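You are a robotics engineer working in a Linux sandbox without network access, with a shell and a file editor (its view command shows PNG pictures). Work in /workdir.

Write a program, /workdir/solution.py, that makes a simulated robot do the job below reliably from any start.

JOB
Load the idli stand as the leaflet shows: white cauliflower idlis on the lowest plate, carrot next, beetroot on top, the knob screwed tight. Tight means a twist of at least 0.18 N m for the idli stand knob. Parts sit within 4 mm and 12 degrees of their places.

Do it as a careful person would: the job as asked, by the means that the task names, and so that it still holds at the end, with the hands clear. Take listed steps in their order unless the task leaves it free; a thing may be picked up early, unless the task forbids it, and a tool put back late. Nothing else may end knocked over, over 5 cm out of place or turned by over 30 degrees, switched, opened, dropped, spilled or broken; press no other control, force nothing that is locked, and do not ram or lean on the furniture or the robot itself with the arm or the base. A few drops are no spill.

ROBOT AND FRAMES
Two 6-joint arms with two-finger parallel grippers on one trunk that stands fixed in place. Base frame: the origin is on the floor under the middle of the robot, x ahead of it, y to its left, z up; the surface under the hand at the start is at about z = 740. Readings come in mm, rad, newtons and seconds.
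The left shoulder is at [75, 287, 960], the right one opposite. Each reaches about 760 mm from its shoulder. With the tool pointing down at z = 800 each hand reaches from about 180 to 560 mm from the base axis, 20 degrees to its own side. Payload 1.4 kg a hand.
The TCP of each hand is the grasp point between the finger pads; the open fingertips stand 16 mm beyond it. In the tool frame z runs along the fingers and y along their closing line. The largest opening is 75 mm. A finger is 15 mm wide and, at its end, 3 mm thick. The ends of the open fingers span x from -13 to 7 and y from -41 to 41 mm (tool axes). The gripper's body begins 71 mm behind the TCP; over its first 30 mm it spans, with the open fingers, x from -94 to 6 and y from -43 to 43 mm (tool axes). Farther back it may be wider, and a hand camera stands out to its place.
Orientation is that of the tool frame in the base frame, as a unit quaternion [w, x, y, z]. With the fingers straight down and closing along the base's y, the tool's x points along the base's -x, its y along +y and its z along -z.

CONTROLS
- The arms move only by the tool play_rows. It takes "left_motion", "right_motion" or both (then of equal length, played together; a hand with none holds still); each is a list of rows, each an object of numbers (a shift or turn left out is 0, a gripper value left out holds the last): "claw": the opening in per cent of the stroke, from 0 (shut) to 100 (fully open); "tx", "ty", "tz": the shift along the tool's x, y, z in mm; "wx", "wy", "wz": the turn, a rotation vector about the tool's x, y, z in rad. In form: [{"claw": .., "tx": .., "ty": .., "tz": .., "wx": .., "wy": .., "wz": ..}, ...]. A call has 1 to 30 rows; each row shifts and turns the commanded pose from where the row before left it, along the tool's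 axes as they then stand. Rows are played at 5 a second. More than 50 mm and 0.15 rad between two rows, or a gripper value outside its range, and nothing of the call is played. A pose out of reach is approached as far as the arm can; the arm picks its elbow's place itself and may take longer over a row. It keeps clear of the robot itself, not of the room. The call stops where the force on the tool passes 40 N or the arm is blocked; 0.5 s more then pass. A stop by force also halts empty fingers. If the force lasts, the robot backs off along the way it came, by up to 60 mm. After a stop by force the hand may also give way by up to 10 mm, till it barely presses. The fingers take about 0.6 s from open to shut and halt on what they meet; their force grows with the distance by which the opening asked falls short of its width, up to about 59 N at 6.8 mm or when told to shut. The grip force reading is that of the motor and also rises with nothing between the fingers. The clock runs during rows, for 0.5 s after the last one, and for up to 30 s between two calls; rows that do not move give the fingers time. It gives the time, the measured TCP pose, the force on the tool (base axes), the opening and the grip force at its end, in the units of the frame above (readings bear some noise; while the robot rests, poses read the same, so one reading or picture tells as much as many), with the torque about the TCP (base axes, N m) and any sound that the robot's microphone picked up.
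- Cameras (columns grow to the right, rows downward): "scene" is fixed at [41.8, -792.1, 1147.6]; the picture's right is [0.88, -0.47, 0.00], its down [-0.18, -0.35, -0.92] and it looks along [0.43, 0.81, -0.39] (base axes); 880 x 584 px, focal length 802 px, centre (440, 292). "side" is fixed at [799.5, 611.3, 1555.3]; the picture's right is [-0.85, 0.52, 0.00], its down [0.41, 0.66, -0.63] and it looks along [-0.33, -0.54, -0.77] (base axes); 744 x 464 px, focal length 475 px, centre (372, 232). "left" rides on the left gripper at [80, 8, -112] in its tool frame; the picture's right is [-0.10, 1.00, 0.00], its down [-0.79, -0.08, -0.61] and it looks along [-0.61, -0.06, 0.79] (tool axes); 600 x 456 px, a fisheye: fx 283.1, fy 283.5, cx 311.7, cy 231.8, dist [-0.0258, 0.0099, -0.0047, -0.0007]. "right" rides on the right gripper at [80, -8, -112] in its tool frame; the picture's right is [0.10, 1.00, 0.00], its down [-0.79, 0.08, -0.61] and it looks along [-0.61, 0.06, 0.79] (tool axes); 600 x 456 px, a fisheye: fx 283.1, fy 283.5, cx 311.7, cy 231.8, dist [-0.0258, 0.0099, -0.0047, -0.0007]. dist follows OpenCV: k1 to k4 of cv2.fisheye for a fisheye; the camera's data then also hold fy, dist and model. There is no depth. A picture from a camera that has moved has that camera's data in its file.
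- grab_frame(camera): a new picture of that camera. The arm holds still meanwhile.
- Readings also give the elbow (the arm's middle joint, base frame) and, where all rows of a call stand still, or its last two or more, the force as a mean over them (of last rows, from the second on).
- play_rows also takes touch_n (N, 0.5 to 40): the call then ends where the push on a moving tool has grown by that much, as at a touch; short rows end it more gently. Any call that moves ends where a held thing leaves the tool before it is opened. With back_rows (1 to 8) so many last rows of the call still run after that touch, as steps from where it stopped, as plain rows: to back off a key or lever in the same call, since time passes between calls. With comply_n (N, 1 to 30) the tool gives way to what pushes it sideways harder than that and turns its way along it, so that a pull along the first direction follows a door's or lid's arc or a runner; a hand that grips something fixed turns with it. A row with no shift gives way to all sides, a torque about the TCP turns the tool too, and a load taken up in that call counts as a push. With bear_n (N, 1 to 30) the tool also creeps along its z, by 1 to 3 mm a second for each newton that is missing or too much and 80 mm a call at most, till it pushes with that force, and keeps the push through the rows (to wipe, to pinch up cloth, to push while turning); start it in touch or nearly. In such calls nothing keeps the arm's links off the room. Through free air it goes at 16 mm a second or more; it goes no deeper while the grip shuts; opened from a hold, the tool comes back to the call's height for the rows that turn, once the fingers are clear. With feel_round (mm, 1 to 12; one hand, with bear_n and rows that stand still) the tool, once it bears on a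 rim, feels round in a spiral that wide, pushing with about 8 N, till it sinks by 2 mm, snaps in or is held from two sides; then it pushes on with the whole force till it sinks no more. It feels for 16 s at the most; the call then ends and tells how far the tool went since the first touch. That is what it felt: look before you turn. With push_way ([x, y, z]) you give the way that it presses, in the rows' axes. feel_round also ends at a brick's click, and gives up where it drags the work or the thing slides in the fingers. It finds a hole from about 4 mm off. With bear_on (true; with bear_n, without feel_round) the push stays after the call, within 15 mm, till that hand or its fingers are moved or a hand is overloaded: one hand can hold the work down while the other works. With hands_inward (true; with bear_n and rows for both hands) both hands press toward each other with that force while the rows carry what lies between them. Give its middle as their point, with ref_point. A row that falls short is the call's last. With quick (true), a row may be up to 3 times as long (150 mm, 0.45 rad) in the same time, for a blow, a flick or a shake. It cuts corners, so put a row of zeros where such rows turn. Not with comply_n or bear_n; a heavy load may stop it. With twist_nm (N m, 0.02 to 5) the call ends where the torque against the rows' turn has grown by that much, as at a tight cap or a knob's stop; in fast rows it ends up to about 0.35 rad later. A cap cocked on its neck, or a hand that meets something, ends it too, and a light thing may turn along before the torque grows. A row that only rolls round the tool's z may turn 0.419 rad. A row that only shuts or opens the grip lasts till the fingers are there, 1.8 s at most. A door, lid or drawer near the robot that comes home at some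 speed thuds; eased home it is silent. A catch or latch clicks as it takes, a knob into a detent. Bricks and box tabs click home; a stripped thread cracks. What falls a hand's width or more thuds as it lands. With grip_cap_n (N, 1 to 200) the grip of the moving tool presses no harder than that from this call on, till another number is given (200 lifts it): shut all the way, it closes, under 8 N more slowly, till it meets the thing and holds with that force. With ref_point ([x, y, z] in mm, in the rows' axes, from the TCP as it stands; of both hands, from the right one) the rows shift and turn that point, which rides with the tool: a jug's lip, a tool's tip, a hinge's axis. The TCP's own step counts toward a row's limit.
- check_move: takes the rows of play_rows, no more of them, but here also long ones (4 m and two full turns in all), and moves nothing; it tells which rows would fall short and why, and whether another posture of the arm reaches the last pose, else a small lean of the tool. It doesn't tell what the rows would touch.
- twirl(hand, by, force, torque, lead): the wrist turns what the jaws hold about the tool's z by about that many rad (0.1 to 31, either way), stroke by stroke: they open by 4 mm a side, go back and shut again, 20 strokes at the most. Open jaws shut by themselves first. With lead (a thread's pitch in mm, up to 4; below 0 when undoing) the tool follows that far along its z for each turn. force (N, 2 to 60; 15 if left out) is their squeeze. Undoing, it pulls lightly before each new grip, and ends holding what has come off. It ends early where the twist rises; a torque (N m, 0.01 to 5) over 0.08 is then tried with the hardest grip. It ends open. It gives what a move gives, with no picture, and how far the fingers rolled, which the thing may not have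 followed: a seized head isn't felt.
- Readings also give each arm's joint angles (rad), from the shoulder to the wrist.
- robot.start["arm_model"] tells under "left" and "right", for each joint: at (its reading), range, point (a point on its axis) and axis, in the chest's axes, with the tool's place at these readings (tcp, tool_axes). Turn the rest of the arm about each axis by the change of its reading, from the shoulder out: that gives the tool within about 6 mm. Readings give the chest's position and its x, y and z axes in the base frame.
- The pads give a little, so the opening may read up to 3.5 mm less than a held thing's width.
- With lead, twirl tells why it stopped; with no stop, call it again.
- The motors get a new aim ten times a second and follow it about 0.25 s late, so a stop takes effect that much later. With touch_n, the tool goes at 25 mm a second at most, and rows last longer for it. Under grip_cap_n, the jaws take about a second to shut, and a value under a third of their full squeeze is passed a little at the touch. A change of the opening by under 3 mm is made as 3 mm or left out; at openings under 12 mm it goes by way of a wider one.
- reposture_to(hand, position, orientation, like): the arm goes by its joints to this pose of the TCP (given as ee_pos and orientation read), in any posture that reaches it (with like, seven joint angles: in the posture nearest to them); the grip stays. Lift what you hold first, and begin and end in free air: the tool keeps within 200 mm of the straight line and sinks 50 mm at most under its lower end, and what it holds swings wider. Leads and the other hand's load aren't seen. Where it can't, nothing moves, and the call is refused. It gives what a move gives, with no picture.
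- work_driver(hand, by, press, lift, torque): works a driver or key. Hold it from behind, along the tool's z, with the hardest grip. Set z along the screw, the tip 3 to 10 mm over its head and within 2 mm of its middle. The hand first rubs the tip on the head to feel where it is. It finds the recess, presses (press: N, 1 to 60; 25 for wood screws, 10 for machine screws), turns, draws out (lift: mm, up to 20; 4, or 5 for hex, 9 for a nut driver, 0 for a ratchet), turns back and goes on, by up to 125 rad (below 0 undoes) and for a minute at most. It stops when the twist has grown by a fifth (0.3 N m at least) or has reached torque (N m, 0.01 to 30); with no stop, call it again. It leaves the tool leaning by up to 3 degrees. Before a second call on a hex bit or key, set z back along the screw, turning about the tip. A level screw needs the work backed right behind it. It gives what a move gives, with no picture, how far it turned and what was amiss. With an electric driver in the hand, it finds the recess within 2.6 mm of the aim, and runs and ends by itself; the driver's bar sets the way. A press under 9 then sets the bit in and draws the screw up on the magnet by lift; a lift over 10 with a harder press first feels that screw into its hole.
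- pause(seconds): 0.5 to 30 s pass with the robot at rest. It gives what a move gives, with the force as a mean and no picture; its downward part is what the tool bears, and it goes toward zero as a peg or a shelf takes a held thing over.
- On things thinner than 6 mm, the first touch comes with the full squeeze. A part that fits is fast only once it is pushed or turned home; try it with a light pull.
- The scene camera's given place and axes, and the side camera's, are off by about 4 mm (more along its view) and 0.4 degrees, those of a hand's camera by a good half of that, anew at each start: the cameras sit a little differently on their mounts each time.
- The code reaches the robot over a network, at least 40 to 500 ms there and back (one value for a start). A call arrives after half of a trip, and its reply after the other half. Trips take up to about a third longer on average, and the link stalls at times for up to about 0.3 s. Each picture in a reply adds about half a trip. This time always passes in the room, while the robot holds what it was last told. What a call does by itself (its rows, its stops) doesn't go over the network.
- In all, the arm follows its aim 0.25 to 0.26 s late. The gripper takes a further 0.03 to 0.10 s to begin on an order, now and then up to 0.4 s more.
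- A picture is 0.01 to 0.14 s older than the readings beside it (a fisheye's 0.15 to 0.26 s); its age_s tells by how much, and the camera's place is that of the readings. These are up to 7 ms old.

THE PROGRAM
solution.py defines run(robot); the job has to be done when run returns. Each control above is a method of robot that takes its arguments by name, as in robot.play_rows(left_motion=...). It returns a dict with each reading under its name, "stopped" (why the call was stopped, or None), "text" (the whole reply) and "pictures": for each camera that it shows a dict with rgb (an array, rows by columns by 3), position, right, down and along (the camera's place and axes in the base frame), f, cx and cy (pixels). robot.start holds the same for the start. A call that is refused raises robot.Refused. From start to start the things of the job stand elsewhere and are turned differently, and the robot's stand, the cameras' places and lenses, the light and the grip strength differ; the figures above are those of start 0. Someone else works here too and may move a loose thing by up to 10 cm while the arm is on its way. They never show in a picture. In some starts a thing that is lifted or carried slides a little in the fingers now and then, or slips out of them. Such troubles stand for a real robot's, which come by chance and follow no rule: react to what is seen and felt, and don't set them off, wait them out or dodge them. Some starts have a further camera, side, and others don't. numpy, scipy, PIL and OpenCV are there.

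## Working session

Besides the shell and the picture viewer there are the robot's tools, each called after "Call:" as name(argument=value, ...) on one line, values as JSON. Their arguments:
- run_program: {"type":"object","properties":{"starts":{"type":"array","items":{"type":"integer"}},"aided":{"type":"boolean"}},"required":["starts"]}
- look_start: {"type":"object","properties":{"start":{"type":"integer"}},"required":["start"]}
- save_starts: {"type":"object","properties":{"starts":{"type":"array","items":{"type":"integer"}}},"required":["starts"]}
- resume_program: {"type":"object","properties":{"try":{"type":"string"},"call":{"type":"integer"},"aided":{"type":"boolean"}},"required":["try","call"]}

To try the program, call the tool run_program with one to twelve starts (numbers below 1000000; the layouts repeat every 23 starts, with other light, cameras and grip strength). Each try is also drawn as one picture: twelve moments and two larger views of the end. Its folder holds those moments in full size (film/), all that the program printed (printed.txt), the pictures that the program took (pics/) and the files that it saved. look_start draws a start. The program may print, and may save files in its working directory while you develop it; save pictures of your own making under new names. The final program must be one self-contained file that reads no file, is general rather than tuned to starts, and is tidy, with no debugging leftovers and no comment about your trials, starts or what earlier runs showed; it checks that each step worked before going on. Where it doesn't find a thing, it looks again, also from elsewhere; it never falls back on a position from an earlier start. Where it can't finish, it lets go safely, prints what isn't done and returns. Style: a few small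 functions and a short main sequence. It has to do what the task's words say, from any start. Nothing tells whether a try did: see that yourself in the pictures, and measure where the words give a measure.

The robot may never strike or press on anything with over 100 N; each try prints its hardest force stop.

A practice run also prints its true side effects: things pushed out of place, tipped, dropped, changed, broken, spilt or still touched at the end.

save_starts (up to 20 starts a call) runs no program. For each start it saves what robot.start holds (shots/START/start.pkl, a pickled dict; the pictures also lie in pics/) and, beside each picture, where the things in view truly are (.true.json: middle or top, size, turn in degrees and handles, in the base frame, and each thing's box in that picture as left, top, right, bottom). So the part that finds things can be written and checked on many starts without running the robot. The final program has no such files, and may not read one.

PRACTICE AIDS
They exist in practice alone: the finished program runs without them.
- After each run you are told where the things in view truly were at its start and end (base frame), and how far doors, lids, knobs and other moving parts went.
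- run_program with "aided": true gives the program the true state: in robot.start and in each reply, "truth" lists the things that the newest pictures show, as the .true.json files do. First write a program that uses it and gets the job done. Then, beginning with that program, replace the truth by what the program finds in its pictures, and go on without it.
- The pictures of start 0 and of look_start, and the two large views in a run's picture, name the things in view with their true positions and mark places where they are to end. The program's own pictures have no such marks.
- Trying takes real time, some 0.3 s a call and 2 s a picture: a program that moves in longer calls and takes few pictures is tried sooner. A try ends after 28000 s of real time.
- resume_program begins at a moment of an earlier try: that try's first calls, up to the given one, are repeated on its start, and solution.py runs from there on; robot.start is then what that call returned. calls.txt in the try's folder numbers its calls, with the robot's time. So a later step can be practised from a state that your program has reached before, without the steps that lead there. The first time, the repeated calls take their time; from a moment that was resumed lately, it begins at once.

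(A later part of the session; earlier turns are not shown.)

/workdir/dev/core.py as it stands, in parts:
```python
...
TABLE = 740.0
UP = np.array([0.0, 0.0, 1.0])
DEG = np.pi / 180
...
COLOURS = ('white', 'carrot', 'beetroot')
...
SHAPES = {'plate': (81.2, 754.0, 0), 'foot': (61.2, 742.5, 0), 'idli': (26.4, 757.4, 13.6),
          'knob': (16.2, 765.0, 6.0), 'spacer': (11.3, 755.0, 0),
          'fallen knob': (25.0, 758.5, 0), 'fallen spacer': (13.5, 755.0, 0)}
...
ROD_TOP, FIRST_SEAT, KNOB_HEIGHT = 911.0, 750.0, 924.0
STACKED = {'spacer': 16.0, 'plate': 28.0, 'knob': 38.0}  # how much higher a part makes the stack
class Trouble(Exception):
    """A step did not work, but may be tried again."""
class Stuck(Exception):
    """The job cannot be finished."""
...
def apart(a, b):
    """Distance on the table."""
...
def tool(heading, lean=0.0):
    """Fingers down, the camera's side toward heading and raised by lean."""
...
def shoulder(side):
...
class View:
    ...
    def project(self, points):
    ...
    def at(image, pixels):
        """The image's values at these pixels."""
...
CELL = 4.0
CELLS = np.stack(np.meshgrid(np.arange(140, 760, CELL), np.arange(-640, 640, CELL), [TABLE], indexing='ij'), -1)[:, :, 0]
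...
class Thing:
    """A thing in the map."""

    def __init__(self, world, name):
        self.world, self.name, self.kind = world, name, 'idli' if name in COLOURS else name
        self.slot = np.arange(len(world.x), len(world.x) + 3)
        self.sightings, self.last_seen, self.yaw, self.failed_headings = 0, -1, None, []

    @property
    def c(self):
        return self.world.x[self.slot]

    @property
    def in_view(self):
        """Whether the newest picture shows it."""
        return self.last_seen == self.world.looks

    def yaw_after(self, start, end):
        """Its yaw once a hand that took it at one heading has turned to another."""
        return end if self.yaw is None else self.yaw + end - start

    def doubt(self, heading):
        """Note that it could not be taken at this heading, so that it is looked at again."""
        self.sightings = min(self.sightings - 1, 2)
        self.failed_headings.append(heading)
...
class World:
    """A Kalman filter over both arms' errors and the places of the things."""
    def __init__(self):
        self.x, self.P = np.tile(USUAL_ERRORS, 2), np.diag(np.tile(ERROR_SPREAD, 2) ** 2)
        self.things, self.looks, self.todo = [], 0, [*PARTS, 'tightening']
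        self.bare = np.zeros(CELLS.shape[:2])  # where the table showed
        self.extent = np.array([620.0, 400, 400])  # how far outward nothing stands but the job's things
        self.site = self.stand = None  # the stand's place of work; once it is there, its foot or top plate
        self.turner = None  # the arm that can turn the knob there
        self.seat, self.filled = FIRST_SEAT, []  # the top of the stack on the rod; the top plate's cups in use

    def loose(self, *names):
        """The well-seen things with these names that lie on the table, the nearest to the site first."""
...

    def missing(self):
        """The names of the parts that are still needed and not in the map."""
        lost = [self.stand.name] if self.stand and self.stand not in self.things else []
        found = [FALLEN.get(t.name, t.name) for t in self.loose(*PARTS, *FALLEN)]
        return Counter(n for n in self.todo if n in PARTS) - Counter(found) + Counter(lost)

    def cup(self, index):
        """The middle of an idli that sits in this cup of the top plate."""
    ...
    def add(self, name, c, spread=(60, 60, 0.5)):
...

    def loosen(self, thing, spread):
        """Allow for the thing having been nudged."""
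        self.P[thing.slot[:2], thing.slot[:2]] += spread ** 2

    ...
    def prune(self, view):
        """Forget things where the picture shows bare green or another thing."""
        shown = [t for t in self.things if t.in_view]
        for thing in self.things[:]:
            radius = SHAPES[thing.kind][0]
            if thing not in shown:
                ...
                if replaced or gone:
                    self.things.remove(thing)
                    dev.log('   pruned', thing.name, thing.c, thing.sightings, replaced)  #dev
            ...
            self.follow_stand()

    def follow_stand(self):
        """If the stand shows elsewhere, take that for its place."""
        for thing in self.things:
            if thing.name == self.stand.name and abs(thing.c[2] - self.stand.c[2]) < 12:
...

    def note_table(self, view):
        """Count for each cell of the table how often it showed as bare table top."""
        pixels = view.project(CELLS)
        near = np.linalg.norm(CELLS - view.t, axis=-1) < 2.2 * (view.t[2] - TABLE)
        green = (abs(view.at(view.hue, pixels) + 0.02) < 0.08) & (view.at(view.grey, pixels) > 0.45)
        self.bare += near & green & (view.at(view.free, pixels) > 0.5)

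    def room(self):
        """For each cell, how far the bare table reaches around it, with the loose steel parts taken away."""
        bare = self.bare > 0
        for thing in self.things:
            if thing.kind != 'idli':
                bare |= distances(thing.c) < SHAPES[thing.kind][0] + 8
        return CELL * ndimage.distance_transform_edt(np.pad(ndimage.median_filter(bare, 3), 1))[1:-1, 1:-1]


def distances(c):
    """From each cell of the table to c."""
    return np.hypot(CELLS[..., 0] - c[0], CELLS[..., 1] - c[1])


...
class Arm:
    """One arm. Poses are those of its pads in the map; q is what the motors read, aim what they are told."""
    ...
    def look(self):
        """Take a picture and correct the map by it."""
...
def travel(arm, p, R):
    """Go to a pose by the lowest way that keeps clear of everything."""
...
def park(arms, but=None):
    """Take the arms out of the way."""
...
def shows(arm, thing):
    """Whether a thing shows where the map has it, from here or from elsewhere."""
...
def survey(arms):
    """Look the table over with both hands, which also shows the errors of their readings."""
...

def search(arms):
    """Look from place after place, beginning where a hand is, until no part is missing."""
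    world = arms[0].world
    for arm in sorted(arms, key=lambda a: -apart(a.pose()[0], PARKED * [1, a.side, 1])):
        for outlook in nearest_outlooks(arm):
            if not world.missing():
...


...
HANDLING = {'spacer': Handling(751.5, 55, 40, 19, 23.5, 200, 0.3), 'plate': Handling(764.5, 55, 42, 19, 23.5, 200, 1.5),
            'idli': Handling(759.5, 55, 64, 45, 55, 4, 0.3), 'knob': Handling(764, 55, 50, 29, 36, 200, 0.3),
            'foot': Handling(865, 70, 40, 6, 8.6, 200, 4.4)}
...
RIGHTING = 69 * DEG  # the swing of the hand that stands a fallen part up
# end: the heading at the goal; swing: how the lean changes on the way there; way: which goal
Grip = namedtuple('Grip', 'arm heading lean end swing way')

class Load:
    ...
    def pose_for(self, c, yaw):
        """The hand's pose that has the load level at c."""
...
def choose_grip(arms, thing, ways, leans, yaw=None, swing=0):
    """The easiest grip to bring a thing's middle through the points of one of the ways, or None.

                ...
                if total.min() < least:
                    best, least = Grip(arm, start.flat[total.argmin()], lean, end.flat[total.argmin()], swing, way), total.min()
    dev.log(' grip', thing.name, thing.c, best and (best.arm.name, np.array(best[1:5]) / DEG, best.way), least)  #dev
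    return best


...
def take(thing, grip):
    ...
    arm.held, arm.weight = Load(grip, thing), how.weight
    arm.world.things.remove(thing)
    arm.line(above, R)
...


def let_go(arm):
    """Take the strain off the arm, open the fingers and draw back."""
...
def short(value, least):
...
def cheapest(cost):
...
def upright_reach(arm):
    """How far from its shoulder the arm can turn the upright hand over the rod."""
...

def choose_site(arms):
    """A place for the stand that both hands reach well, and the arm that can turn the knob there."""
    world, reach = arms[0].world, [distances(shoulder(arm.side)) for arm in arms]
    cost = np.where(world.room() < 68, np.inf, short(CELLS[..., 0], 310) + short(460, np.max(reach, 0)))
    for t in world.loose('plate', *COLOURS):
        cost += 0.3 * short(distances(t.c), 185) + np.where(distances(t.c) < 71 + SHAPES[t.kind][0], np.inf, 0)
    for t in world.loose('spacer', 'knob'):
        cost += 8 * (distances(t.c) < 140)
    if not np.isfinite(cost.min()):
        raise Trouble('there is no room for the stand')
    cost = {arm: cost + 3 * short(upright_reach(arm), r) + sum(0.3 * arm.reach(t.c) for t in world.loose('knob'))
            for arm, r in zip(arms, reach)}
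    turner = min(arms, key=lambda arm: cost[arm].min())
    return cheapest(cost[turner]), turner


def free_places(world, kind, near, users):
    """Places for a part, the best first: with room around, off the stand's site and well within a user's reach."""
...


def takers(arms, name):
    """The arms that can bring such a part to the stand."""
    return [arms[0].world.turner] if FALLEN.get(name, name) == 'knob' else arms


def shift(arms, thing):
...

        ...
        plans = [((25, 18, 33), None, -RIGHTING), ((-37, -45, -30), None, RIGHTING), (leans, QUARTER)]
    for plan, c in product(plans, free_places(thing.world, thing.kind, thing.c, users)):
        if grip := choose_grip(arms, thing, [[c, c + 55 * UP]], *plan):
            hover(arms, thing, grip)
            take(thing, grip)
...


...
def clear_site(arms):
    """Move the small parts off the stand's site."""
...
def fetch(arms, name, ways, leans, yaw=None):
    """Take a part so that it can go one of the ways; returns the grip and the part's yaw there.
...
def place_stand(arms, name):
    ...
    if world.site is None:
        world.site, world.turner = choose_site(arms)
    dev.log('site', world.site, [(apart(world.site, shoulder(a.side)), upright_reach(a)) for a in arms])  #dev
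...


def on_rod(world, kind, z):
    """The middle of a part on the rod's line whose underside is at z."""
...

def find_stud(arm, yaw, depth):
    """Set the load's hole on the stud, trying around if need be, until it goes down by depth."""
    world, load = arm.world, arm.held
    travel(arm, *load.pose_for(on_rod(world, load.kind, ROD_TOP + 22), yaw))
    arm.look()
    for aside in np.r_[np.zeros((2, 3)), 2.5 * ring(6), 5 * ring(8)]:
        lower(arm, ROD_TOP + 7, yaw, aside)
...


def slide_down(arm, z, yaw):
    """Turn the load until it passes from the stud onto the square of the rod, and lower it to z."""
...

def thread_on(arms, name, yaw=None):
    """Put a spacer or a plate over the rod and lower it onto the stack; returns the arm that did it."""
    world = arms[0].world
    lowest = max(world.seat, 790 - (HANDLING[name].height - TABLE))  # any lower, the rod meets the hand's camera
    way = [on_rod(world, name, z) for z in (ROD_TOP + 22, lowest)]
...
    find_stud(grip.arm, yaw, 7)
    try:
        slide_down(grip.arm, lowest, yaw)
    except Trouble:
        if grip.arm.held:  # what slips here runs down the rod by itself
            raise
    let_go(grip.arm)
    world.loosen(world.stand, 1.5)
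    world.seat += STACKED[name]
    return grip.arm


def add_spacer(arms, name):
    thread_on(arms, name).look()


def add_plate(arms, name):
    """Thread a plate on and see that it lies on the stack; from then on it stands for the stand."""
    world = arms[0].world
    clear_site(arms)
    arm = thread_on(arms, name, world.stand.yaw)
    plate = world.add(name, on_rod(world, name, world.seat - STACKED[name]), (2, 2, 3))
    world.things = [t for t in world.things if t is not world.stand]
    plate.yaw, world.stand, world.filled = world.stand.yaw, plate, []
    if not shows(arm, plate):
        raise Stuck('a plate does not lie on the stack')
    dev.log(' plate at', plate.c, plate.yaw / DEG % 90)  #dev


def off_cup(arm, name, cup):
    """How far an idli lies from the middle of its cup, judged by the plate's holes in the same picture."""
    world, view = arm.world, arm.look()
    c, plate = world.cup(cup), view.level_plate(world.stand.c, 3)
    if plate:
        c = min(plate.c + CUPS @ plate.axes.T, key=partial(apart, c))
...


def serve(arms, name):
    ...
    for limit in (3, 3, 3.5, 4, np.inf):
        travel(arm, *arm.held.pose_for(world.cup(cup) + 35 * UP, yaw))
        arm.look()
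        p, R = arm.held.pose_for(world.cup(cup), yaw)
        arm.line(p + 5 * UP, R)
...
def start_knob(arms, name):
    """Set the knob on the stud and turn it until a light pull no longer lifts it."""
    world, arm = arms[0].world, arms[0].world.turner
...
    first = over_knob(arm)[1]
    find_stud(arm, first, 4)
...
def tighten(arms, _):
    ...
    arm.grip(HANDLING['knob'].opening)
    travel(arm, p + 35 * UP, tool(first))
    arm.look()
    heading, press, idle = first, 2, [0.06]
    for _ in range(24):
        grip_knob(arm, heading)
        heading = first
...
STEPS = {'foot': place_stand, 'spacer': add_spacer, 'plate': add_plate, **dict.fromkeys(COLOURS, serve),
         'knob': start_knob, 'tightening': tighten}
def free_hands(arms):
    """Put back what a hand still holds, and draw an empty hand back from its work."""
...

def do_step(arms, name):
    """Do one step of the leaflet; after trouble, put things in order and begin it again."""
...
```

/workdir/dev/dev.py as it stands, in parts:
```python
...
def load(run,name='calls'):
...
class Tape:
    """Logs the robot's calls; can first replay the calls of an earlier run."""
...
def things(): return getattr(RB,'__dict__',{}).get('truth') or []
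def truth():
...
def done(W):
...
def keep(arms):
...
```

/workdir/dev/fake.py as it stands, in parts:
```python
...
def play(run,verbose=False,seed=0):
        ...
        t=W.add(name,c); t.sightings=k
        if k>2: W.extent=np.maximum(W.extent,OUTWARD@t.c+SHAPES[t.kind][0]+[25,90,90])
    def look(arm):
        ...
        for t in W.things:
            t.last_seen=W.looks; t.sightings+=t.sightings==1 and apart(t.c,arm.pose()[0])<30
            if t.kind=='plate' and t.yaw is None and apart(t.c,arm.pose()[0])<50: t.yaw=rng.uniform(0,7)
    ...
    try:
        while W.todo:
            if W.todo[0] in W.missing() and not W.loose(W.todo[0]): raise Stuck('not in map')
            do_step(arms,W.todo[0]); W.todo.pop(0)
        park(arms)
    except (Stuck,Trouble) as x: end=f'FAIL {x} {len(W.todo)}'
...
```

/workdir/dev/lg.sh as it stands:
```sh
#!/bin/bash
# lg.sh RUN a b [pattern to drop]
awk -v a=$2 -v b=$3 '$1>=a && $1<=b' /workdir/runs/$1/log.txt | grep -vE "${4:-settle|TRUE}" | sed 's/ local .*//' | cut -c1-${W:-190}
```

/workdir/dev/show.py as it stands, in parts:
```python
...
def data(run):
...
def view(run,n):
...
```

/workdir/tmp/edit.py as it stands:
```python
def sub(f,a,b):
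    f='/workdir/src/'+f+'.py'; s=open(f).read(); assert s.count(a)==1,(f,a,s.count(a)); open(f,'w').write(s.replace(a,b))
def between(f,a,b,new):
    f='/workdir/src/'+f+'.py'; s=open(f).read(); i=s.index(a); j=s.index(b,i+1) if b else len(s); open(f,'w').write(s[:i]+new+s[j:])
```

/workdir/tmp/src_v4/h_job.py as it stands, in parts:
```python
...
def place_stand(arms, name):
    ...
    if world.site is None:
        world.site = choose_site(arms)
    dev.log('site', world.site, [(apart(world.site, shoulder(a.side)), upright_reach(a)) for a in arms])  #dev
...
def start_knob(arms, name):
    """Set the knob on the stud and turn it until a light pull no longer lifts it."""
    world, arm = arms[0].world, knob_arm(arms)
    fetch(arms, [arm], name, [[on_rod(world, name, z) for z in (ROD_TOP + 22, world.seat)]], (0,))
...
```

View /workdir/tmp/a.png

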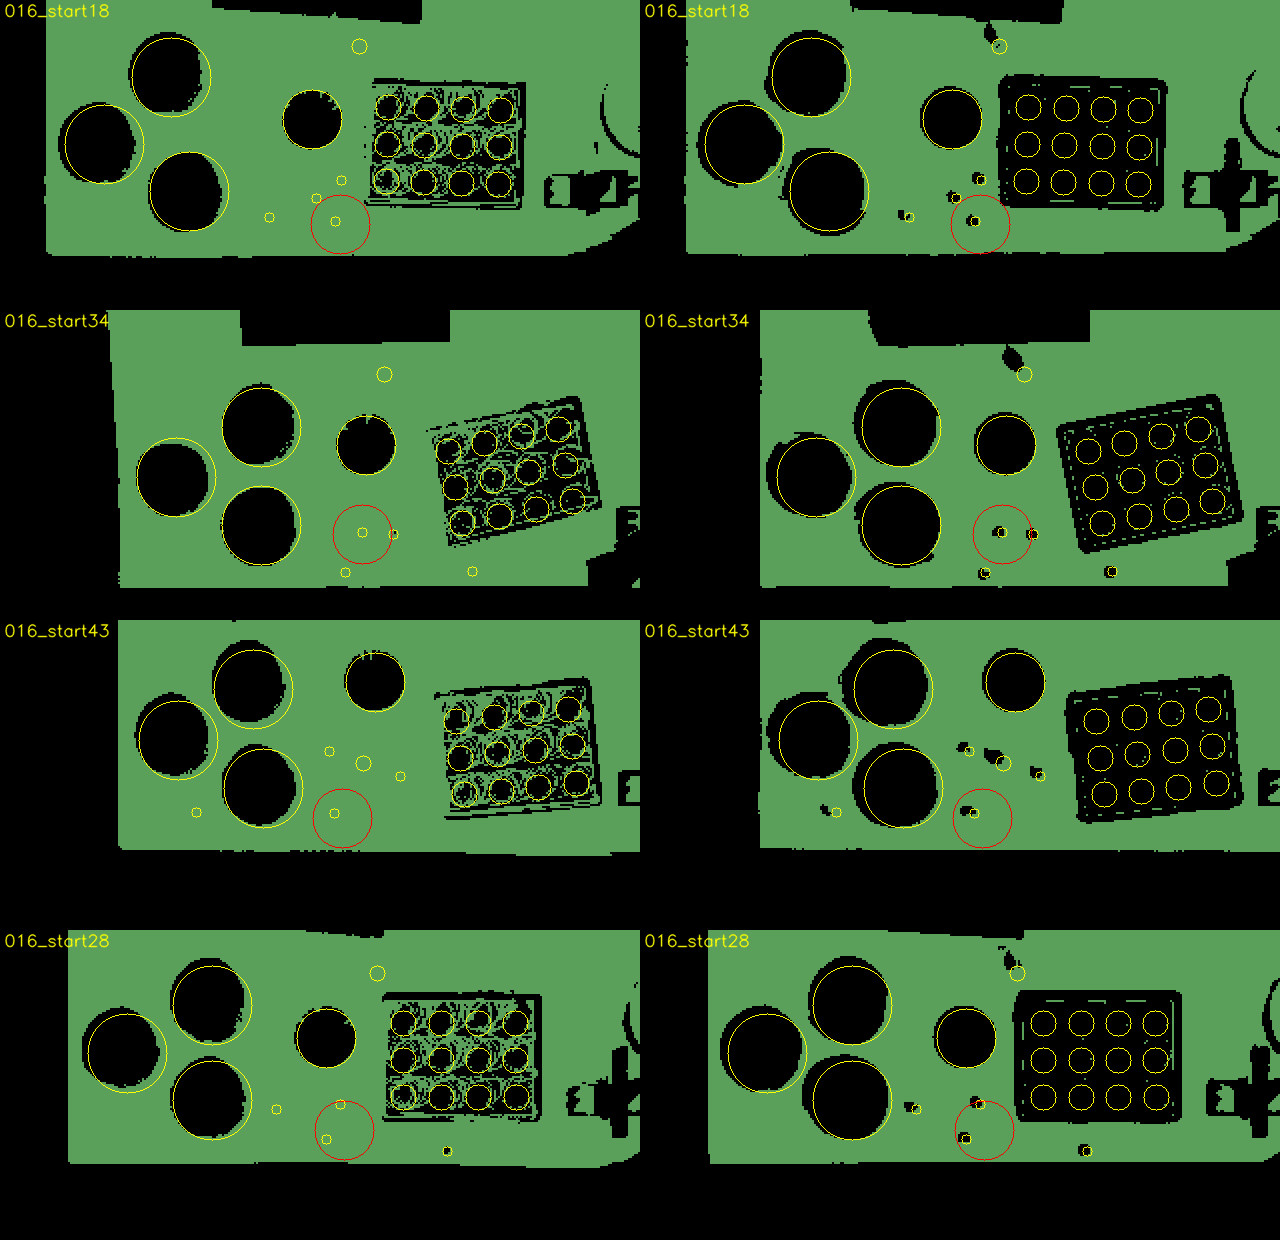

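```bash
cd /workdir && cat > tmp/e1.py <<'EOF'
import sys; sys.path.insert(0,'/workdir/tmp')
from edit import *
between('d_map','    def note_table','def distances','''    def note_table(self, view):
        """Vote for each cell of the table on whether it is bare; newer pictures count for more."""
        pixels = view.project(CELLS)
        shown = (np.linalg.norm(CELLS - view.t, axis=-1) < 2.2 * (view.t[2] - TABLE)) & (view.at(view.free, pixels) > 0.5)
        green = (abs(view.at(view.hue, pixels) + 0.02) < 0.08) & (view.at(view.grey, pixels) > 0.45)
        self.bare = np.where(shown, 0.75 * self.bare + green - 0.5, self.bare)

    def room(self):
        """For each cell, how far the bare table reaches around it, with the loose steel parts taken away."""
        taken = self.bare <= 0
        for thing in self.things:
            if thing.kind != 'idli':
                taken &= distances(thing.c) > SHAPES[thing.kind][0] + 8
        patches = ndimage.label(taken)[0]
        taken &= np.bincount(patches.ravel())[patches] > 150  # smaller patches are what those parts hid
        return CELL * ndimage.distance_transform_edt(np.pad(~taken, 1))[1:-1, 1:-1]


''')
sub('d_map',"# where the table showed","# above zero where the table shows")
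sub('d_map','''        self.turner = None  # the arm that can turn the knob there
''','')
sub('d_map','''    def missing(self):
        """The names of the parts that are still needed and not in the map."""
        lost = [self.stand.name] if self.stand and self.stand not in self.things else []
''','''    @property
    def stand_lost(self):
        """Whether the stand is gone from its place, or has yet to be seen there again."""
        return self.stand and not (self.stand in self.things and self.stand.sightings)

    def missing(self):
        """The names of the parts that are still needed and not in the map."""
        lost = [self.stand.name] if self.stand_lost else []
''')
between('g_hold','def choose_site','def free_places','''def choose_site(arms):
    """A place for the stand that both hands reach well, and the one that is to turn the knob upright."""
    world, reach = arms[0].world, [distances(shoulder(arm.side)) for arm in arms]
    cost = np.min([3 * short(upright_reach(arm), r) + 0.3 * knob_reach(arm) for arm, r in zip(arms, reach)], 0)
    cost += short(460, np.max(reach, 0)) + short(CELLS[..., 0], 310)
    cost += np.where(world.room() < 66, np.inf, short(world.room(), 76))
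    for t in world.loose('plate', *COLOURS):
        cost += 0.3 * short(distances(t.c), 185) + np.where(distances(t.c) < 71 + SHAPES[t.kind][0], np.inf, 0)
    for t in world.loose('spacer', 'knob'):
        cost += 8 * (distances(t.c) < 140)
    if not np.isfinite(cost.min()):
        raise Trouble('there is no room for the stand')
    return cheapest(cost)


''')
sub('g_hold','def choose_site','''def knob_reach(arm):
    return sum(arm.reach(t.c) for t in arm.world.loose('knob', 'fallen knob'))


def knob_arm(arms):
    """The arm that can turn the knob on the stand; where both can, the one nearer to the knob."""
    return min(arms, key=lambda arm: (short(upright_reach(arm) + 5, arm.reach(arm.world.site)), knob_reach(arm)))


def choose_site''')
sub('g_hold','return [arms[0].world.turner] if','return [knob_arm(arms)] if')
sub('h_job',"world.site, world.turner = choose_site(arms)","world.site = choose_site(arms)")
sub('h_job','''    world, arm = arms[0].world, arms[0].world.turner
    fetch(arms, name, [[on_rod(world, name, z) for z in (ROD_TOP + 22, world.seat)]], (0,))
''','''    world = arms[0].world
    arm = fetch(arms, name, [[on_rod(world, name, z) for z in (ROD_TOP + 22, world.seat)]], (0,))[0].arm
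''')
sub('h_job',"world, arm = arms[0].world, arms[0].world.turner","world, arm = arms[0].world, knob_arm(arms)")
sub('h_job','''    travel(arm, p + 35 * UP, tool(first))
    arm.look()
''','''    travel(arm, p + 35 * UP, tool(first))
    arm.look()
    if not world.stand.in_view:
        raise Trouble('the stand does not show where it was')
''')
sub('g_hold',"# end: the heading at the goal; swing: how the lean changes on the way there; way: which goal\nGrip = namedtuple('Grip', 'arm heading lean end swing way')","# end: the heading at the goal; swing: how the lean changes on the way there; way: which goal\nGrip = namedtuple('Grip', 'arm heading lean end swing way cost')")
sub('g_hold','''                    best, least = Grip(arm, start.flat[total.argmin()], lean, end.flat[total.argmin()], swing, way), total.min()
''','''                    least = total.min()
                    best = Grip(arm, start.flat[total.argmin()], lean, end.flat[total.argmin()], swing, way, least)
''')
sub('g_hold','''    for plan, c in product(plans, free_places(thing.world, thing.kind, thing.c, users)):
        if grip := choose_grip(arms, thing, [[c, c + 55 * UP]], *plan):
''','''    for limit, plan, c in product((11, np.inf), plans, free_places(thing.world, thing.kind, thing.c, users)):
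        grip = choose_grip(arms, thing, [[c, c + 55 * UP]], *plan)
        if grip and grip.cost < limit:
''')
sub('h_job','''def find_stud(''','''def approach(arm, c, yaw):
    """Carry the load to c over the stand, and see that the stand is still there."""
    stand, was, pose = arm.world.stand, arm.world.stand.c, arm.held.pose_for(c, yaw)
    travel(arm, *pose)
    arm.look()
    if not stand.in_view and arm.held.kind != 'plate':  # a plate in the hand always hides it
        if not shows(arm, stand):
            raise Trouble('the stand does not show where it was')
        travel(arm, *pose)
        arm.look()
    if apart(stand.c, was) > 20:
        raise Trouble('the stand is not where it was')


def find_stud(''')
sub('h_job','''    travel(arm, *load.pose_for(on_rod(world, load.kind, ROD_TOP + 22), yaw))
    arm.look()
''','''    approach(arm, on_rod(world, load.kind, ROD_TOP + 22), yaw)
''')
sub('h_job','''        travel(arm, *arm.held.pose_for(world.cup(cup) + 35 * UP, yaw))
        arm.look()
''','''        approach(arm, world.cup(cup) + 35 * UP, yaw)
''')
between('h_job','def thread_on','def off_cup','''def thread_on(arms, name, yaw=None):
    """Put a spacer or a plate over the rod and lower it onto the stack; returns the arm and where it let go."""
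    world = arms[0].world
    lowest = max(world.seat, 790 - (HANDLING[name].height - TABLE))  # any lower, the rod meets the hand's camera
    way = [on_rod(world, name, z) for z in (ROD_TOP + 22, lowest)]
    grip, yaw = fetch(arms, name, [way], (20, 25, 15, 5, -10, -25), yaw)
    find_stud(grip.arm, yaw, 7)
    try:
        slide_down(grip.arm, lowest, yaw)
    except Trouble:
        if grip.arm.held:  # what slips here runs down the rod by itself
            raise
    place = grip.arm.pose()[0]
    let_go(grip.arm)
    world.loosen(world.stand, 1.5)
    return grip.arm, place


def add_spacer(arms, name):
    """Thread a spacer on, and see that the rod stands where it was let go."""
    world, (arm, place) = arms[0].world, thread_on(arms, name)
    if not shows(arm, world.stand) or apart(world.stand.c, place) > 10:
        raise Trouble('the spacer is not on the rod')
    dev.log(' spacer off', world.stand.c - place)  #dev
    world.seat += STACKED[name]


def add_plate(arms, name):
    """Thread a plate on and see that it lies on the stack; from then on it stands for the stand."""
    world = arms[0].world
    clear_site(arms)
    arm, _ = thread_on(arms, name, world.stand.yaw)
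    c = on_rod(world, name, world.seat)
    plate = world.add(name, c, (2, 2, 3))
    plate.yaw = world.stand.yaw
    if not shows(arm, plate):
        world.forget(plate)
        raise Trouble('the plate does not show on the stack')
    world.forget(world.stand)
    world.stand, world.filled, world.seat = plate, [], world.seat + STACKED[name]
    dev.log(' plate at', plate.c, plate.yaw / DEG % 90)  #dev
    if abs(plate.c[2] - c[2]) > 6:
        raise Stuck('a plate does not lie at its height')


''')
sub('d_map','''    def loosen(self''','''    def forget(self, thing):
        self.things = [t for t in self.things if t is not thing]

    def loosen(self''')
sub('d_map',"for thing in self.things[:]:","for thing in self.things:")
sub('d_map',"self.things.remove(thing)","self.forget(thing)")
sub('g_hold',"arm.world.things.remove(thing)","arm.world.forget(thing)")
between('h_job','def do_step','','''def mind_stand(world):
    """A bare stand that has left its site has to go back there; a loaded one is used where it is."""
    if world.stand_lost:
        raise Trouble('the stand is not to be seen')
    if world.stand and world.stand.kind == 'plate':
        world.site = world.stand.c
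    elif world.stand and apart(world.stand.c, world.site) > 20:
        world.stand, world.todo = None, ['foot', *world.todo]
        raise Trouble('the stand has been moved')


def work(arms):
    """Do the leaflet's steps. After trouble, put things in order, look again and begin the step anew."""
    world, troubles, in_order = arms[0].world, Counter(), True
    while world.todo:
        step = world.todo[0]
        try:
            if not in_order:
                free_hands(arms)
                search(arms)
            mind_stand(world)
            STEPS[step](arms, step)
            world.todo, in_order = world.todo[1:], True
            dev.done(world)  #dev
        except Trouble as trouble:
            print(f'{step}: {trouble}')
            dev.log('TROUBLE', step, trouble); dev.truth()  #dev
            troubles[len(world.todo)] += 1
            if troubles[len(world.todo)] == 10:
                raise Stuck(f'the step "{step}" did not work') from trouble
            in_order = False
            if world.stand:
                world.stand.sightings = 0


def run(robot):
    robot = dev.Tape(robot)  #dev
    world = World()
    arms = [Arm(robot, name, world) for name in ('left', 'right')]
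    try:
        survey(arms)
        dev.keep(arms); __import__('lay').lay(arms, globals())  #dev
        search(arms)
        work(arms)
    except (Stuck, Trouble, robot.Refused) as trouble:
        print(f'Stopped: {trouble}. Not done: {", ".join(world.todo)}')
        dev.log('GIVEN UP', trouble)  #dev
    for tidy in (free_hands, park):
        with suppress(Trouble, robot.Refused):
            tidy(arms)
''')
EOF
python3 tmp/e1.py; python3 dev/build.py; for s in 900 907 916; do echo == $s; dev/lg.sh 016_start$s 0 2000 "settle|TRUE|travel|held|look|lower|wind|in cup|DONE|gripped|grip (white|carrot|beet|plate)|set down|plate at|missing|MAP|site" | cut -c1-130 | head -48; done
```

```text
== 900
  27    pruned carrot [ 492.8 -190.6  757.4] 4 True
  29    pruned white [ 493.8 -190.2  757.4] 1 True
  37  grip knob [376.5 -54.2 764.6] [left [180. -45. 180.   0.] 0] 3.10
  53 LAID knob [376.5 -54.2 759. ] 20.00 83.00
  53  grip spacer [ 240.5 -212.6  754.6] [left [ 80. -45.  80.   0.] 0] 3.81
  66 LAID spacer [ 240.5 -212.6  755. ] 230.00 65.00
  66  grip spacer [324.6 -70.1 754.9] [left [140. -45. 130.   0.] 0] 3.84
  79 LAID spacer [324.6 -70.1 755. ] 40.00 83.00
  79  grip spacer [251.9 -30.6 755. ] [left [ 70. -45.  70.   0.] 0] 3.78
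  86 TROUBLE the spacer slipped out of the fingers
  90 SABOTAGED [[376.5 -54.2 764.6] [ 240.5 -212.6  754.6] [324.6 -70.1 754.9]]
 140  grip spacer [253.6 -26.8 755.3] [right [240.   0. 110.   0.] 0] 4.32
 143    pruned fallen knob [384.1 -49.9 758.1] 6 True
 156  grip spacer [350.4  98.3 755.2] [left [140.   0. 140.   0.] 0] 3.91
 173  grip fallen spacer [330. -72. 755.] [left [ 40.  25. 270. -69.] 0] 4.87
 195  grip foot [492.9 -42.8 742.5] [right [230. -35. 230.   0.] 0] 3.10
 200    pruned foot [493.  -42.8 742.4] 36 True
 200 TROUBLE foot the foot does not show where it was
 202  grip knob [375.9 -52.9 764.8] [left [230.   0. 210.   0.] 0] 3.28
 207 TROUBLE foot the knob does not show where it was
 211    pruned knob [376.2 -53.2 764.8] 1 True
 213  grip fallen knob [383.3 -50.3 758.5] [left [ 20.  25. 100. -69.] 0] 3.84
 230  grip foot [565.1 -63.  742.5] [right [230. -35. 230.   0.] 0] 3.11
 237 TROUBLE foot the fingers did not close squarely on the foot
 241  grip foot [564.7 -63.  742.5] [right [190. -35. 230.   0.] 0] 4.04
 244    pruned knob [512.4 282.5 765.4] 4 True
 259  grip spacer [ 409.4 -120.4  754.9] [right [280.  25. 120.   0.] 0] 5.35
 370 TROUBLE white the idli slipped out of the fingers
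 394  grip spacer [459.2 248.7 755.4] [left [100.  20. 230.   0.] 0] 6.75
 427 TROUBLE plate the plate slipped out of the fingers
 518  grip spacer [294.3 395.1 755.8] [left [240.  20. 230.   0.] 0] 6.28
 625 TROUBLE beetroot the idli slipped out of the fingers
 648  grip fallen spacer [ 240.4 -214.3  754.8] [right [220.  25. 270. -69.] 0] 4.70
 665  grip spacer [ 277.  -180.   754.9] [right [140.  20. 140.   0.] 0] 6.56
 690  grip knob [513.  282.9 765.1] [left [80.  0. 20.  0.] 0] 4.84
== 907
  37  grip knob [592.5 106.  765. ] [left [160. -45. 160.   0.] 0] 3.10
  53 LAID knob [592.5 106.  759. ] 280.00 83.00
  53  grip spacer [282.7 -68.  754.7] [right [300. -45. 300.   0.] 0] 3.80
  70 LAID spacer [282.7 -68.  755. ] 110.00 83.00
  70  grip spacer [306.3 -14.5 754.9] [left [ 50. -45.  50.   0.] 0] 3.78
  88 LAID spacer [306.3 -14.5 755. ] 240.00 83.00
  88  grip spacer [383.9   2.5 754.9] [right [160. -45. 160.   0.] 0] 3.78
 103 LAID spacer [383.9   2.5 755. ] 320.00 83.00
 103 SABOTAGED [[592.5 106.  765. ] [282.7 -68.  754.7] [306.3 -14.5 754.9] [383.9   2.5 754.9]]
 143  grip fallen spacer [312.5 -17.8 755. ] [left [ 60.  25.  50. -69.] 0] 5.40
 160  grip spacer [347.   41.5 755.1] [left [150.   0. 150.   0.] 0] 3.92
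 176  grip fallen spacer [382.2  -4.4 755. ] [right [320.  25. 270. -69.] 0] 4.39
 194  grip fallen spacer [280.4 -69.5 755. ] [right [290.  25. 270. -69.] 0] 4.35
 210  grip foot [489.2  56.9 742.5] [right [230. -35. 230.   0.] 0] 3.10
 213    pruned knob [587.2 106.  765. ] 2 False
 215 TROUBLE foot the fingers did not close squarely on the foot
 221    nudged plate [10.2 -3.2 -0. ]
 261  grip foot [488.   58.2 742.4] [left [ 90. -35.  50.   0.] 0] 4.22
 276  grip spacer [ 329.4 -154.   754.4] [right [250.  25. 130.   0.] 0] 5.34
 331    nudged spacer [ 8.4 -2.7 -1.2]
 395    nudged plate [2.3 0.3 0.2]
 408  grip spacer [ 282.4 -199.2  755. ] [right [230.  20. 140.   0.] 0] 6.68
 492    pruned carrot [ 419.1 -210.8  757.6] 61 False
 492 TROUBLE carrot the idli does not show where it was
 496    nudged carrot [17.5 -1.9  2.9]
 525  grip spacer [470.  164.3 755.3] [left [240.  20. 230.   0.] 0] 6.54
 574    nudged beetroot [10.4 -1.4  1.3]
 574    nudged beetroot [10.7 -1.7 -0.5]
 583    nudged beetroot [5.1 0.3 2.5]
 596    nudged beetroot [ 7.5 -1.9 -0.1]
 647  grip spacer [ 337.9 -223.2  755. ] [right [140.  20. 140.   0.] 0] 6.96
 666    pruned knob [586.3 101.4 765. ] 2 False
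 666 TROUBLE knob there is no knob to be seen
 706    pruned fallen knob [591.5  93.6 758.5] 1 True
 708  grip knob [586.7  98.4 765. ] None inf
 708  grip knob [586.7  98.4 765. ] [left [130. -30. 130.   0.] 0] 3.70
 711 TROUBLE knob the knob does not show where it was
 715  grip knob [589.8  97.4 764.7] None inf
 715  grip knob [589.8  97.4 764.7] [left [170. -30. 170.   0.] 0] 4.57
 718 TROUBLE knob the knob does not show where it was
 722    pruned knob [589.8  97.4 764.7] 1 True
 724  grip fallen knob [591.3  95.5 758.5] [left [280.  25. 180. -69.] 0] 5.24
 741  grip knob [469.  135.8 765.1] [left [240.   0. 240.   0.] 0] 3.92
== 916
  37  grip knob [ 580.1 -251.2  764.5] [right [110. -45. 110.   0.] 0] 3.10
  55 LAID knob [ 580.1 -251.2  759. ] 80.00 83.00
  55  grip spacer [ 609.  -129.4  754.9] [right [160. -45. 160.   0.] 0] 3.78
  69 LAID spacer [ 609.  -129.4  755. ] 310.00 83.00
  69  grip spacer [321.7 -78.5 754.6] [left [ 70. -45.  70.   0.] 0] 3.81
  86 LAID spacer [321.7 -78.5 755. ] 30.00 75.00
  86  grip spacer [554.5 -61.7 755. ] [right [260. -45. 260.   0.] 0] 3.77
  91    pruned knob [ 609.  -129.4  765. ] 3 False
 101 LAID spacer [554.5 -61.7 755. ] 90.00 83.00
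 101 SABOTAGED [[ 580.1 -251.2  764.5] [ 609.  -129.4  754.9] [321.7 -78.5 754.6] [554.5 -61.7 755. ]]
 111  grip spacer [282.4 -11.2 755. ] [right [220.   0. 220.   0.] 0] 3.92
 126  grip fallen spacer [324.2 -80.  754.9] [left [ 30.  25.  80. -69.] 0] 5.22
 147  grip foot [448.    9.4 742.7] [right [230. -35. 230.   0.] 0] 3.10
 154 TROUBLE foot the fingers did not close squarely on the foot
 158  grip foot [447.8   9.  742.7] [right [270. -35. 230.   0.] 0] 4.04
 174  grip spacer [442.5 -98.6 754.8] [right [290.  25. 120.   0.] 0] 5.47
 287  grip spacer [438.6 128.9 755.5] [left [240.  20. 230.   0.] 0] 6.26
 403  grip fallen spacer [554.5 -65.9 754.9] [right [ 90.  25. 190. -69.] 0] 5.52
 420  grip spacer [446.  -94.3 755.1] [right [130.  20. 140.   0.] 0] 6.28
 532  grip fallen spacer [ 611.9 -136.8  755. ] [right [310.  33. 290. -69.] 0] 6.42
 547  grip spacer [ 449.4 -101.4  755.1] [right [130.  20. 140.   0.] 0] 6.38
 568  grip fallen knob [ 574.4 -244.4  758.3] [right [ 70.  25. 200. -69.] 0] 4.43
 584  grip knob [459.  -87.3 765. ] [right [110.   0. 130.   0.] 0] 4.12
```

```bash
cd /workdir && python3 - <<'EOF'
s=open('/workdir/dev/fake.py').read()
a=s.index("        while W.todo:"); b=s.index("        park(arms)")
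s=s[:a]+'''        def search(arms):
            if W.todo[0] in W.missing() and not W.loose(W.todo[0]): raise Stuck('not in map')
        core.search=search; work(arms)
'''+s[b:]
s=s.replace("t.sightings+=t.sightings==1 and apart(t.c,arm.pose()[0])<30","t.sightings+=(t.sightings==1 and apart(t.c,arm.pose()[0])<30) or t.sightings==0")
open('/workdir/dev/fake.py','w').write(s)
EOF
cat > tmp/rebare.py <<'EOF'
import sys,glob,pickle; sys.path.insert(0,'/workdir/dev')
from show import *
for r in sys.argv[1:]:
    L,K=data(r); M=pickle.load(open(r+'/map.pkl','rb')); W=World()
    for n,l in K.items():
        if n>36 and (l['site'] is not None or l['hull'] is not None): break
        v,l=view(r,n); W.note_table(v); last=l
    M['bare']=W.bare; M['things']=[(t[0],t[2],t[4]) for t in last['things']]; M['x']=last['e']; pickle.dump(M,open(r+'/map.pkl','wb'))
EOF
python3 tmp/rebare.py runs/013_start{0,1,2,3,5,6,7,8,9,10,11} runs/016_start18 & python3 tmp/rebare.py runs/014_start* runs/016_start28; wait; (python3 dev/fake.py 014_start4 013_start{0,1,2,3,5,6,7,8,9,10,11} 016_start18 > tmp/o1 2>&1 &  python3 dev/fake.py 014_start{12..22} 016_start28 > tmp/o2 2>&1; wait); cat tmp/o1 tmp/o2 | cut -c1-220
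```

```text
014_start4 ok site [370.4  37.7] [406, 458] calls 352 rows 2261 cpu 18 shifts ['spacer', 'spacer', 'spacer', 'knob'] tight ways 2 worst grips [('knob', 9.5), ('white', 9.2), ('white', 9.2)] none 4
013_start0 ok site [310.8  29.9] [368, 414] calls 349 rows 2167 cpu 21 shifts ['spacer', 'knob', 'spacer', 'spacer'] tight ways 3 worst grips [('white', 8.0), ('white', 7.7), ('carrot', 7.0)] none 0
013_start1 ok site [318.8 -21.7] [412, 380] calls 324 rows 2026 cpu 18 shifts ['spacer', 'spacer'] tight ways 4 worst grips [('white', 8.2), ('carrot', 7.7), ('spacer', 7.5)] none 1
013_start2 ok site [326.9 -69.8] [456, 352] calls 329 rows 2117 cpu 20 shifts ['knob', 'spacer'] tight ways 5 worst grips [('spacer', 9.3), ('spacer', 7.7), ('white', 7.0)] none 2
013_start3 ok site [310.7  -9.7] [398, 383] calls 360 rows 2224 cpu 21 shifts ['spacer', 'spacer', 'knob', 'spacer'] tight ways 5 worst grips [('white', 7.8), ('carrot', 7.0), ('spacer', 6.9)] none 0
013_start5 ok site [362.4 -49.5] [462, 392] calls 340 rows 2193 cpu 19 shifts ['spacer', 'spacer', 'knob'] tight ways 4 worst grips [('white', 8.1), ('spacer', 7.8), ('plate', 7.6)] none 1
013_start6 ok site [322.6  25.9] [379, 418] calls 332 rows 2061 cpu 18 shifts ['spacer', 'spacer', 'knob'] tight ways 5 worst grips [('white', 8.8), ('white', 8.6), ('white', 8.3)] none 1
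013_start7 ok site [318.6 -37.6] [425, 368] calls 360 rows 2204 cpu 21 shifts ['spacer', 'spacer', 'spacer', 'spacer', 'knob'] tight ways 4 worst grips [('plate', 9.6), ('white', 7.1), ('spacer', 6.8)] none 5
013_start8 ok site [322.3  77.7] [343, 459] calls 343 rows 2236 cpu 20 shifts ['spacer', 'spacer', 'knob'] tight ways 5 worst grips [('white', 9.0), ('white', 7.9), ('white', 7.3)] none 0
013_start9 ok site [310.7  -2. ] [392, 389] calls 351 rows 2180 cpu 21 shifts ['spacer', 'knob', 'spacer'] tight ways 5 worst grips [('spacer', 8.2), ('white', 7.8), ('carrot', 6.9)] none 0
013_start10 ok site [350.3  53.7] [380, 457] calls 350 rows 2190 cpu 21 shifts ['spacer', 'spacer', 'spacer', 'knob'] tight ways 5 worst grips [('white', 9.0), ('spacer', 7.7), ('white', 7.7)] none 1
013_start11 ok site [310.9 -81.6] [456, 332] calls 349 rows 2243 cpu 22 shifts ['spacer', 'spacer', 'spacer', 'knob'] tight ways 3 worst grips [('spacer', 7.9), ('spacer', 7.7), ('white', 6.9)] none 1
016_start18 ok site [322.2  77.9] [343, 459] calls 370 rows 2313 cpu 20 shifts ['spacer', 'spacer', 'spacer', 'knob', 'knob'] tight ways 2 worst grips [('white', 10.0), ('white', 9.5), ('white', 9.3)] none 2
014_start12 ok site [310.8 -81.6] [456, 332] calls 369 rows 2407 cpu 22 shifts ['knob', 'spacer', 'spacer', 'spacer', 'spacer'] tight ways 6 worst grips [('white', 7.5), ('spacer', 7.2), ('white', 7.0)] none 0
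014_start13 ok site [322.7 -34. ] [424, 373] calls 334 rows 2052 cpu 19 shifts ['knob', 'spacer'] tight ways 6 worst grips [('white', 8.6), ('carrot', 7.6), ('spacer', 7.5)] none 0
014_start14 ok site [318.7 -17.6] [409, 383] calls 355 rows 2230 cpu 20 shifts ['spacer', 'spacer', 'spacer', 'knob'] tight ways 5 worst grips [('plate', 10.8), ('white', 7.2), ('white', 6.7)] none 1
014_start15 ok site [322.3  77.7] [343, 459] calls 359 rows 2293 cpu 21 shifts ['spacer', 'knob', 'spacer', 'spacer'] tight ways 8 worst grips [('white', 8.8), ('white', 7.8), ('spacer', 7.2)] none 0
014_start16 ok site [310.7  81.7] [332, 456] calls 357 rows 2266 cpu 21 shifts ['spacer', 'knob', 'spacer', 'spacer'] tight ways 4 worst grips [('white', 8.8), ('white', 7.7), ('carrot', 7.1)] none 0
014_start17 ok site [326.1 -73.6] [458, 349] calls 358 rows 2290 cpu 20 shifts ['spacer', 'spacer', 'knob', 'spacer'] tight ways 5 worst grips [('spacer', 8.2), ('spacer', 7.7), ('spacer', 7.5)] none 0
014_start18 ok site [319.1  76.9] [341, 457] calls 365 rows 2208 cpu 19 shifts ['spacer', 'spacer', 'spacer', 'knob', 'knob'] tight ways 3 worst grips [('white', 9.2), ('white', 9.1), ('white', 8.5)] none 2
014_start19 ok site [310.6  10.1] [383, 398] calls 332 rows 2083 cpu 19 shifts ['spacer', 'spacer'] tight ways 5 worst grips [('spacer', 7.9), ('white', 7.6), ('spacer', 7.2)] none 0
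plate: the plate cannot be moved
plate: the plate cannot be moved
plate: the plate cannot be moved
plate: the plate cannot be moved
plate: the stand is not to be seen
plate: the stand is not to be seen
plate: the stand is not to be seen
plate: the stand is not to be seen
plate: the stand is not to be seen
plate: the stand is not to be seen
014_start20 FAIL the step "plate" did not work 8 site [366.3 -41.9] [459, 400] calls 244 rows 1506 cpu 16 shifts ['spacer', 'knob', 'spacer', 'plate', 'plate', 'plate', 'plate', 'plate'] tight ways 4 worst grips [('space
014_start21 ok site [306.9  85.5] [327, 457] calls 366 rows 2346 cpu 24 shifts ['spacer', 'spacer', 'spacer', 'knob'] tight ways 5 worst grips [('white', 9.0), ('white', 8.1), ('carrot', 7.5)] none 1
014_start22 ok site [310.7 -13.9] [401, 380] calls 348 rows 2153 cpu 22 shifts ['spacer', 'spacer', 'spacer', 'knob'] tight ways 4 worst grips [('white', 7.9), ('white', 7.6), ('carrot', 7.0)] none 1
016_start28 ok site [362.3 -49.6] [462, 392] calls 340 rows 2200 cpu 20 shifts ['spacer', 'spacer', 'knob'] tight ways 5 worst grips [('white', 8.2), ('spacer', 7.7), ('plate', 7.4)] none 1
```

```bash
cd /workdir && python3 dev/fake.py -v 014_start20 > tmp/o1 2>&1; grep -E "grip plate|site|TROUBLE|set down plate" tmp/o1 | uniq -c | head -20 | cut -c1-150; grep -E "grip plate" runs/014_start20/log.txt runs/016_start43/log.txt | cut -c1-150; cat tmp/feas.py
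```

```text
      1 2 site [368. -40. 740.] [[458.76 380] [403.07 405]]
      1 65  grip plate [422.  113.2 753.8] [left [250.  25. 250.   0.] 0] 4.91
      1 69  grip plate [422.  113.2 753.8] [left [240.  25.  20.   0.] 0] 5.22
      1 146  grip plate [619.1 133.8 753.8] None inf
      1 146  grip plate [517.9 282.4 753.7] [left [280.  25. 250.   0.] 0] 4.48
      1 149  grip plate [619.1 133.8 753.8] None inf
      1 149  grip plate [517.9 282.4 753.7] [left [270.  25.  20.   0.] 0] 4.81
      1 224  grip plate [619.1 133.8 753.8] None inf
      1 224  grip plate [619.1 133.8 753.8] [left [130. -40. 130.   0.] 0] 4.00
      1 232  set down plate [0.2 0.4 1. ] [-0. -0. -0.]
      1 235  grip plate [588.2  44.4 754. ] None inf
      1 235 TROUBLE plate the plate cannot be moved
      1 238  grip plate [588.2  44.4 754. ] None inf
      1 238 TROUBLE plate the plate cannot be moved
      1 241  grip plate [588.2  44.4 754. ] None inf
      1 241 TROUBLE plate the plate cannot be moved
      1 244  grip plate [588.2  44.4 754. ] None inf
      1 244 TROUBLE plate the plate cannot be moved
      6 244 TROUBLE plate the stand is not to be seen
      1 014_start20 FAIL the step "plate" did not work 8 site [366.3 -41.9] [459, 400] calls 244 rows 1506 cpu 16 shifts ['spacer', 'knob', 'spacer', 
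runs/014_start20/log.txt: 124  grip plate [422.4 113.6 753.8] [right [340.  25. 310.] 0] 6.94
runs/014_start20/log.txt: 127  grip plate [422.3 113.6 753.8] [left [260.  25.  20.] 0] 5.23
runs/014_start20/log.txt: 258  grip plate [619.6 134.4 753.8] None inf
runs/014_start20/log.txt: 258  grip plate [518.3 282.9 753.7] [left [280.  25. 250.] 0] 4.57
runs/014_start20/log.txt: 376  grip plate [619.4 134.7 753.7] None inf
runs/014_start20/log.txt: 376  grip plate [619.4 134.7 753.7] [left [130. -40. 130.] 0] 4.00
runs/014_start20/log.txt: 394  grip plate [483.9 182.9 753.9] [left [250.  20. 250.] 0] 4.45
runs/016_start43/log.txt: 121  grip plate [424.6 114.3 753.9] [left [250.  25. 250.   0.] 0] 4.97
runs/016_start43/log.txt: 126  grip plate [424.5 114.3 753.9] [left [260.  25.  20.   0.] 0] 5.19
runs/016_start43/log.txt: 230  grip plate [621.6 134.9 754. ] None inf
runs/016_start43/log.txt: 230  grip plate [520.5 283.6 753.8] [left [290.  25. 250.   0.] 0] 4.67
runs/016_start43/log.txt: 344  grip plate [621.9 134.9 753.9] None inf
runs/016_start43/log.txt: 344  grip plate [621.9 134.9 753.9] [left [130. -40.  90.   0.] 0] 4.07
runs/016_start43/log.txt: 362  grip plate [478.6 173.1 753.9] [left [70. 25. 20.  0.] 0] 4.59
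import sys,pickle; sys.path.insert(0,'/workdir/dev')
from show import *
e=pickle.load(open('runs/014_start12/calls.pkl','rb'))
class R: start=e['r']
W=World(); W.back=740; arms=[Arm(R,n,W) for n in('left','right')]
def ok(c,h,lean,z):
    return any(np.isfinite(awkwardness(a,[np.r_[c,z],np.r_[c,z+55]],tool(h,lean*DEG),hand_balls(50),obstacles(a))) for a in arms)
for name,z in(('knob',757.5),('spacer',751.5)):
  print(name,'share of directions that can be righted in one go; rows x, columns y=0,100,..')
  for x in (230,300,380,460,540,620,690):
    row=[]
    for y in (0,100,200,300,400):
        k=0
        for psi in HEADINGS[::3]:
            opts=[(psi,l) for l in(-30,-40,-48)]+[(psi+np.pi,l) for l in(20,30,38)]
            if name=='spacer': opts+=[(h+np.pi,l) for h,l in opts]
            k+=any(ok((x,y),h,l,z) for h,l in opts)
        row.append(k)
    print(x,row)
```

```bash
cd /workdir && cat > tmp/e1.py <<'EOF'
import sys; sys.path.insert(0,'/workdir/tmp')
from edit import *
between('d_map','    def note_table','def distances','''    def note_table(self, view):
        """Vote for each cell of the table on whether it is bare but for the steel parts; newer pictures count for more."""
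        pixels = view.project(CELLS)
        shown = (np.linalg.norm(CELLS - view.t, axis=-1) < 2.2 * (view.t[2] - TABLE)) & (view.at(view.free, pixels) > 0.5)
        green = (abs(view.at(view.hue, pixels) + 0.02) < 0.08) & (view.at(view.grey, pixels) > 0.45)
        self.bare = np.where(shown, 0.75 * self.bare + green - 0.5, self.bare)
        for thing in self.things:
            if thing.kind != 'idli' and thing.sightings > 1:
                self.bare[distances(thing.c) < SHAPES[thing.kind][0] + 8] = 2

    def room(self):
        """For each cell, how far the bare table reaches around it."""
        patches = ndimage.label(self.bare <= 0)[0]
        taken = (patches > 0) & (np.bincount(patches.ravel())[patches] > 150)  # smaller ones are what the parts hid
        return CELL * ndimage.distance_transform_edt(np.pad(~taken, 1))[1:-1, 1:-1]


''')
EOF
python3 tmp/e1.py; python3 dev/build.py; python3 - <<'EOF'
s=open('/workdir/dev/fake.py').read()
s=s.replace("        if k>2: W.extent","        if k>1 and t.kind!='idli': W.bare[distances(c)<SHAPES[t.kind][0]+8]=2\n        if k>2: W.extent")
s=s.replace("            if W.todo[0] in W.missing()","            arms[0].look()\n            if W.todo[0] in W.missing()")
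open('/workdir/dev/fake.py','w').write(s)
EOF
python3 dev/fake.py 014_start20 013_start7 & python3 dev/fake.py 014_start14 016_start18; wait;  python3 dev/build.py dev; cp -r src tmp/src_v5
```

```text
014_start20 ok site [366.3 -41.9] [459, 400] calls 359 rows 2316 cpu 20 shifts ['spacer', 'knob', 'spacer', 'plate'] tight ways 4 worst grips [('spacer', 9.3), ('spacer', 7.7), ('spacer', 7.7)] none 3
014_start14 ok site [318.7 -17.6] [409, 383] calls 355 rows 2230 cpu 21 shifts ['spacer', 'spacer', 'spacer', 'knob'] tight ways 5 worst grips [('plate', 10.8), ('white', 7.2), ('white', 6.7)] none 1
016_start18 ok site [322.2  77.9] [343, 459] calls 370 rows 2313 cpu 19 shifts ['spacer', 'spacer', 'spacer', 'knob', 'knob'] tight ways 2 worst grips [('white', 10.0), ('white', 9.5), ('white', 9.3)] none 2
013_start7 ok site [318.6 -37.6] [425, 368] calls 360 rows 2189 cpu 21 shifts ['spacer', 'spacer', 'spacer', 'spacer', 'knob'] tight ways 4 worst grips [('plate', 9.6), ('white', 7.1), ('spacer', 6.8)] none 5
```

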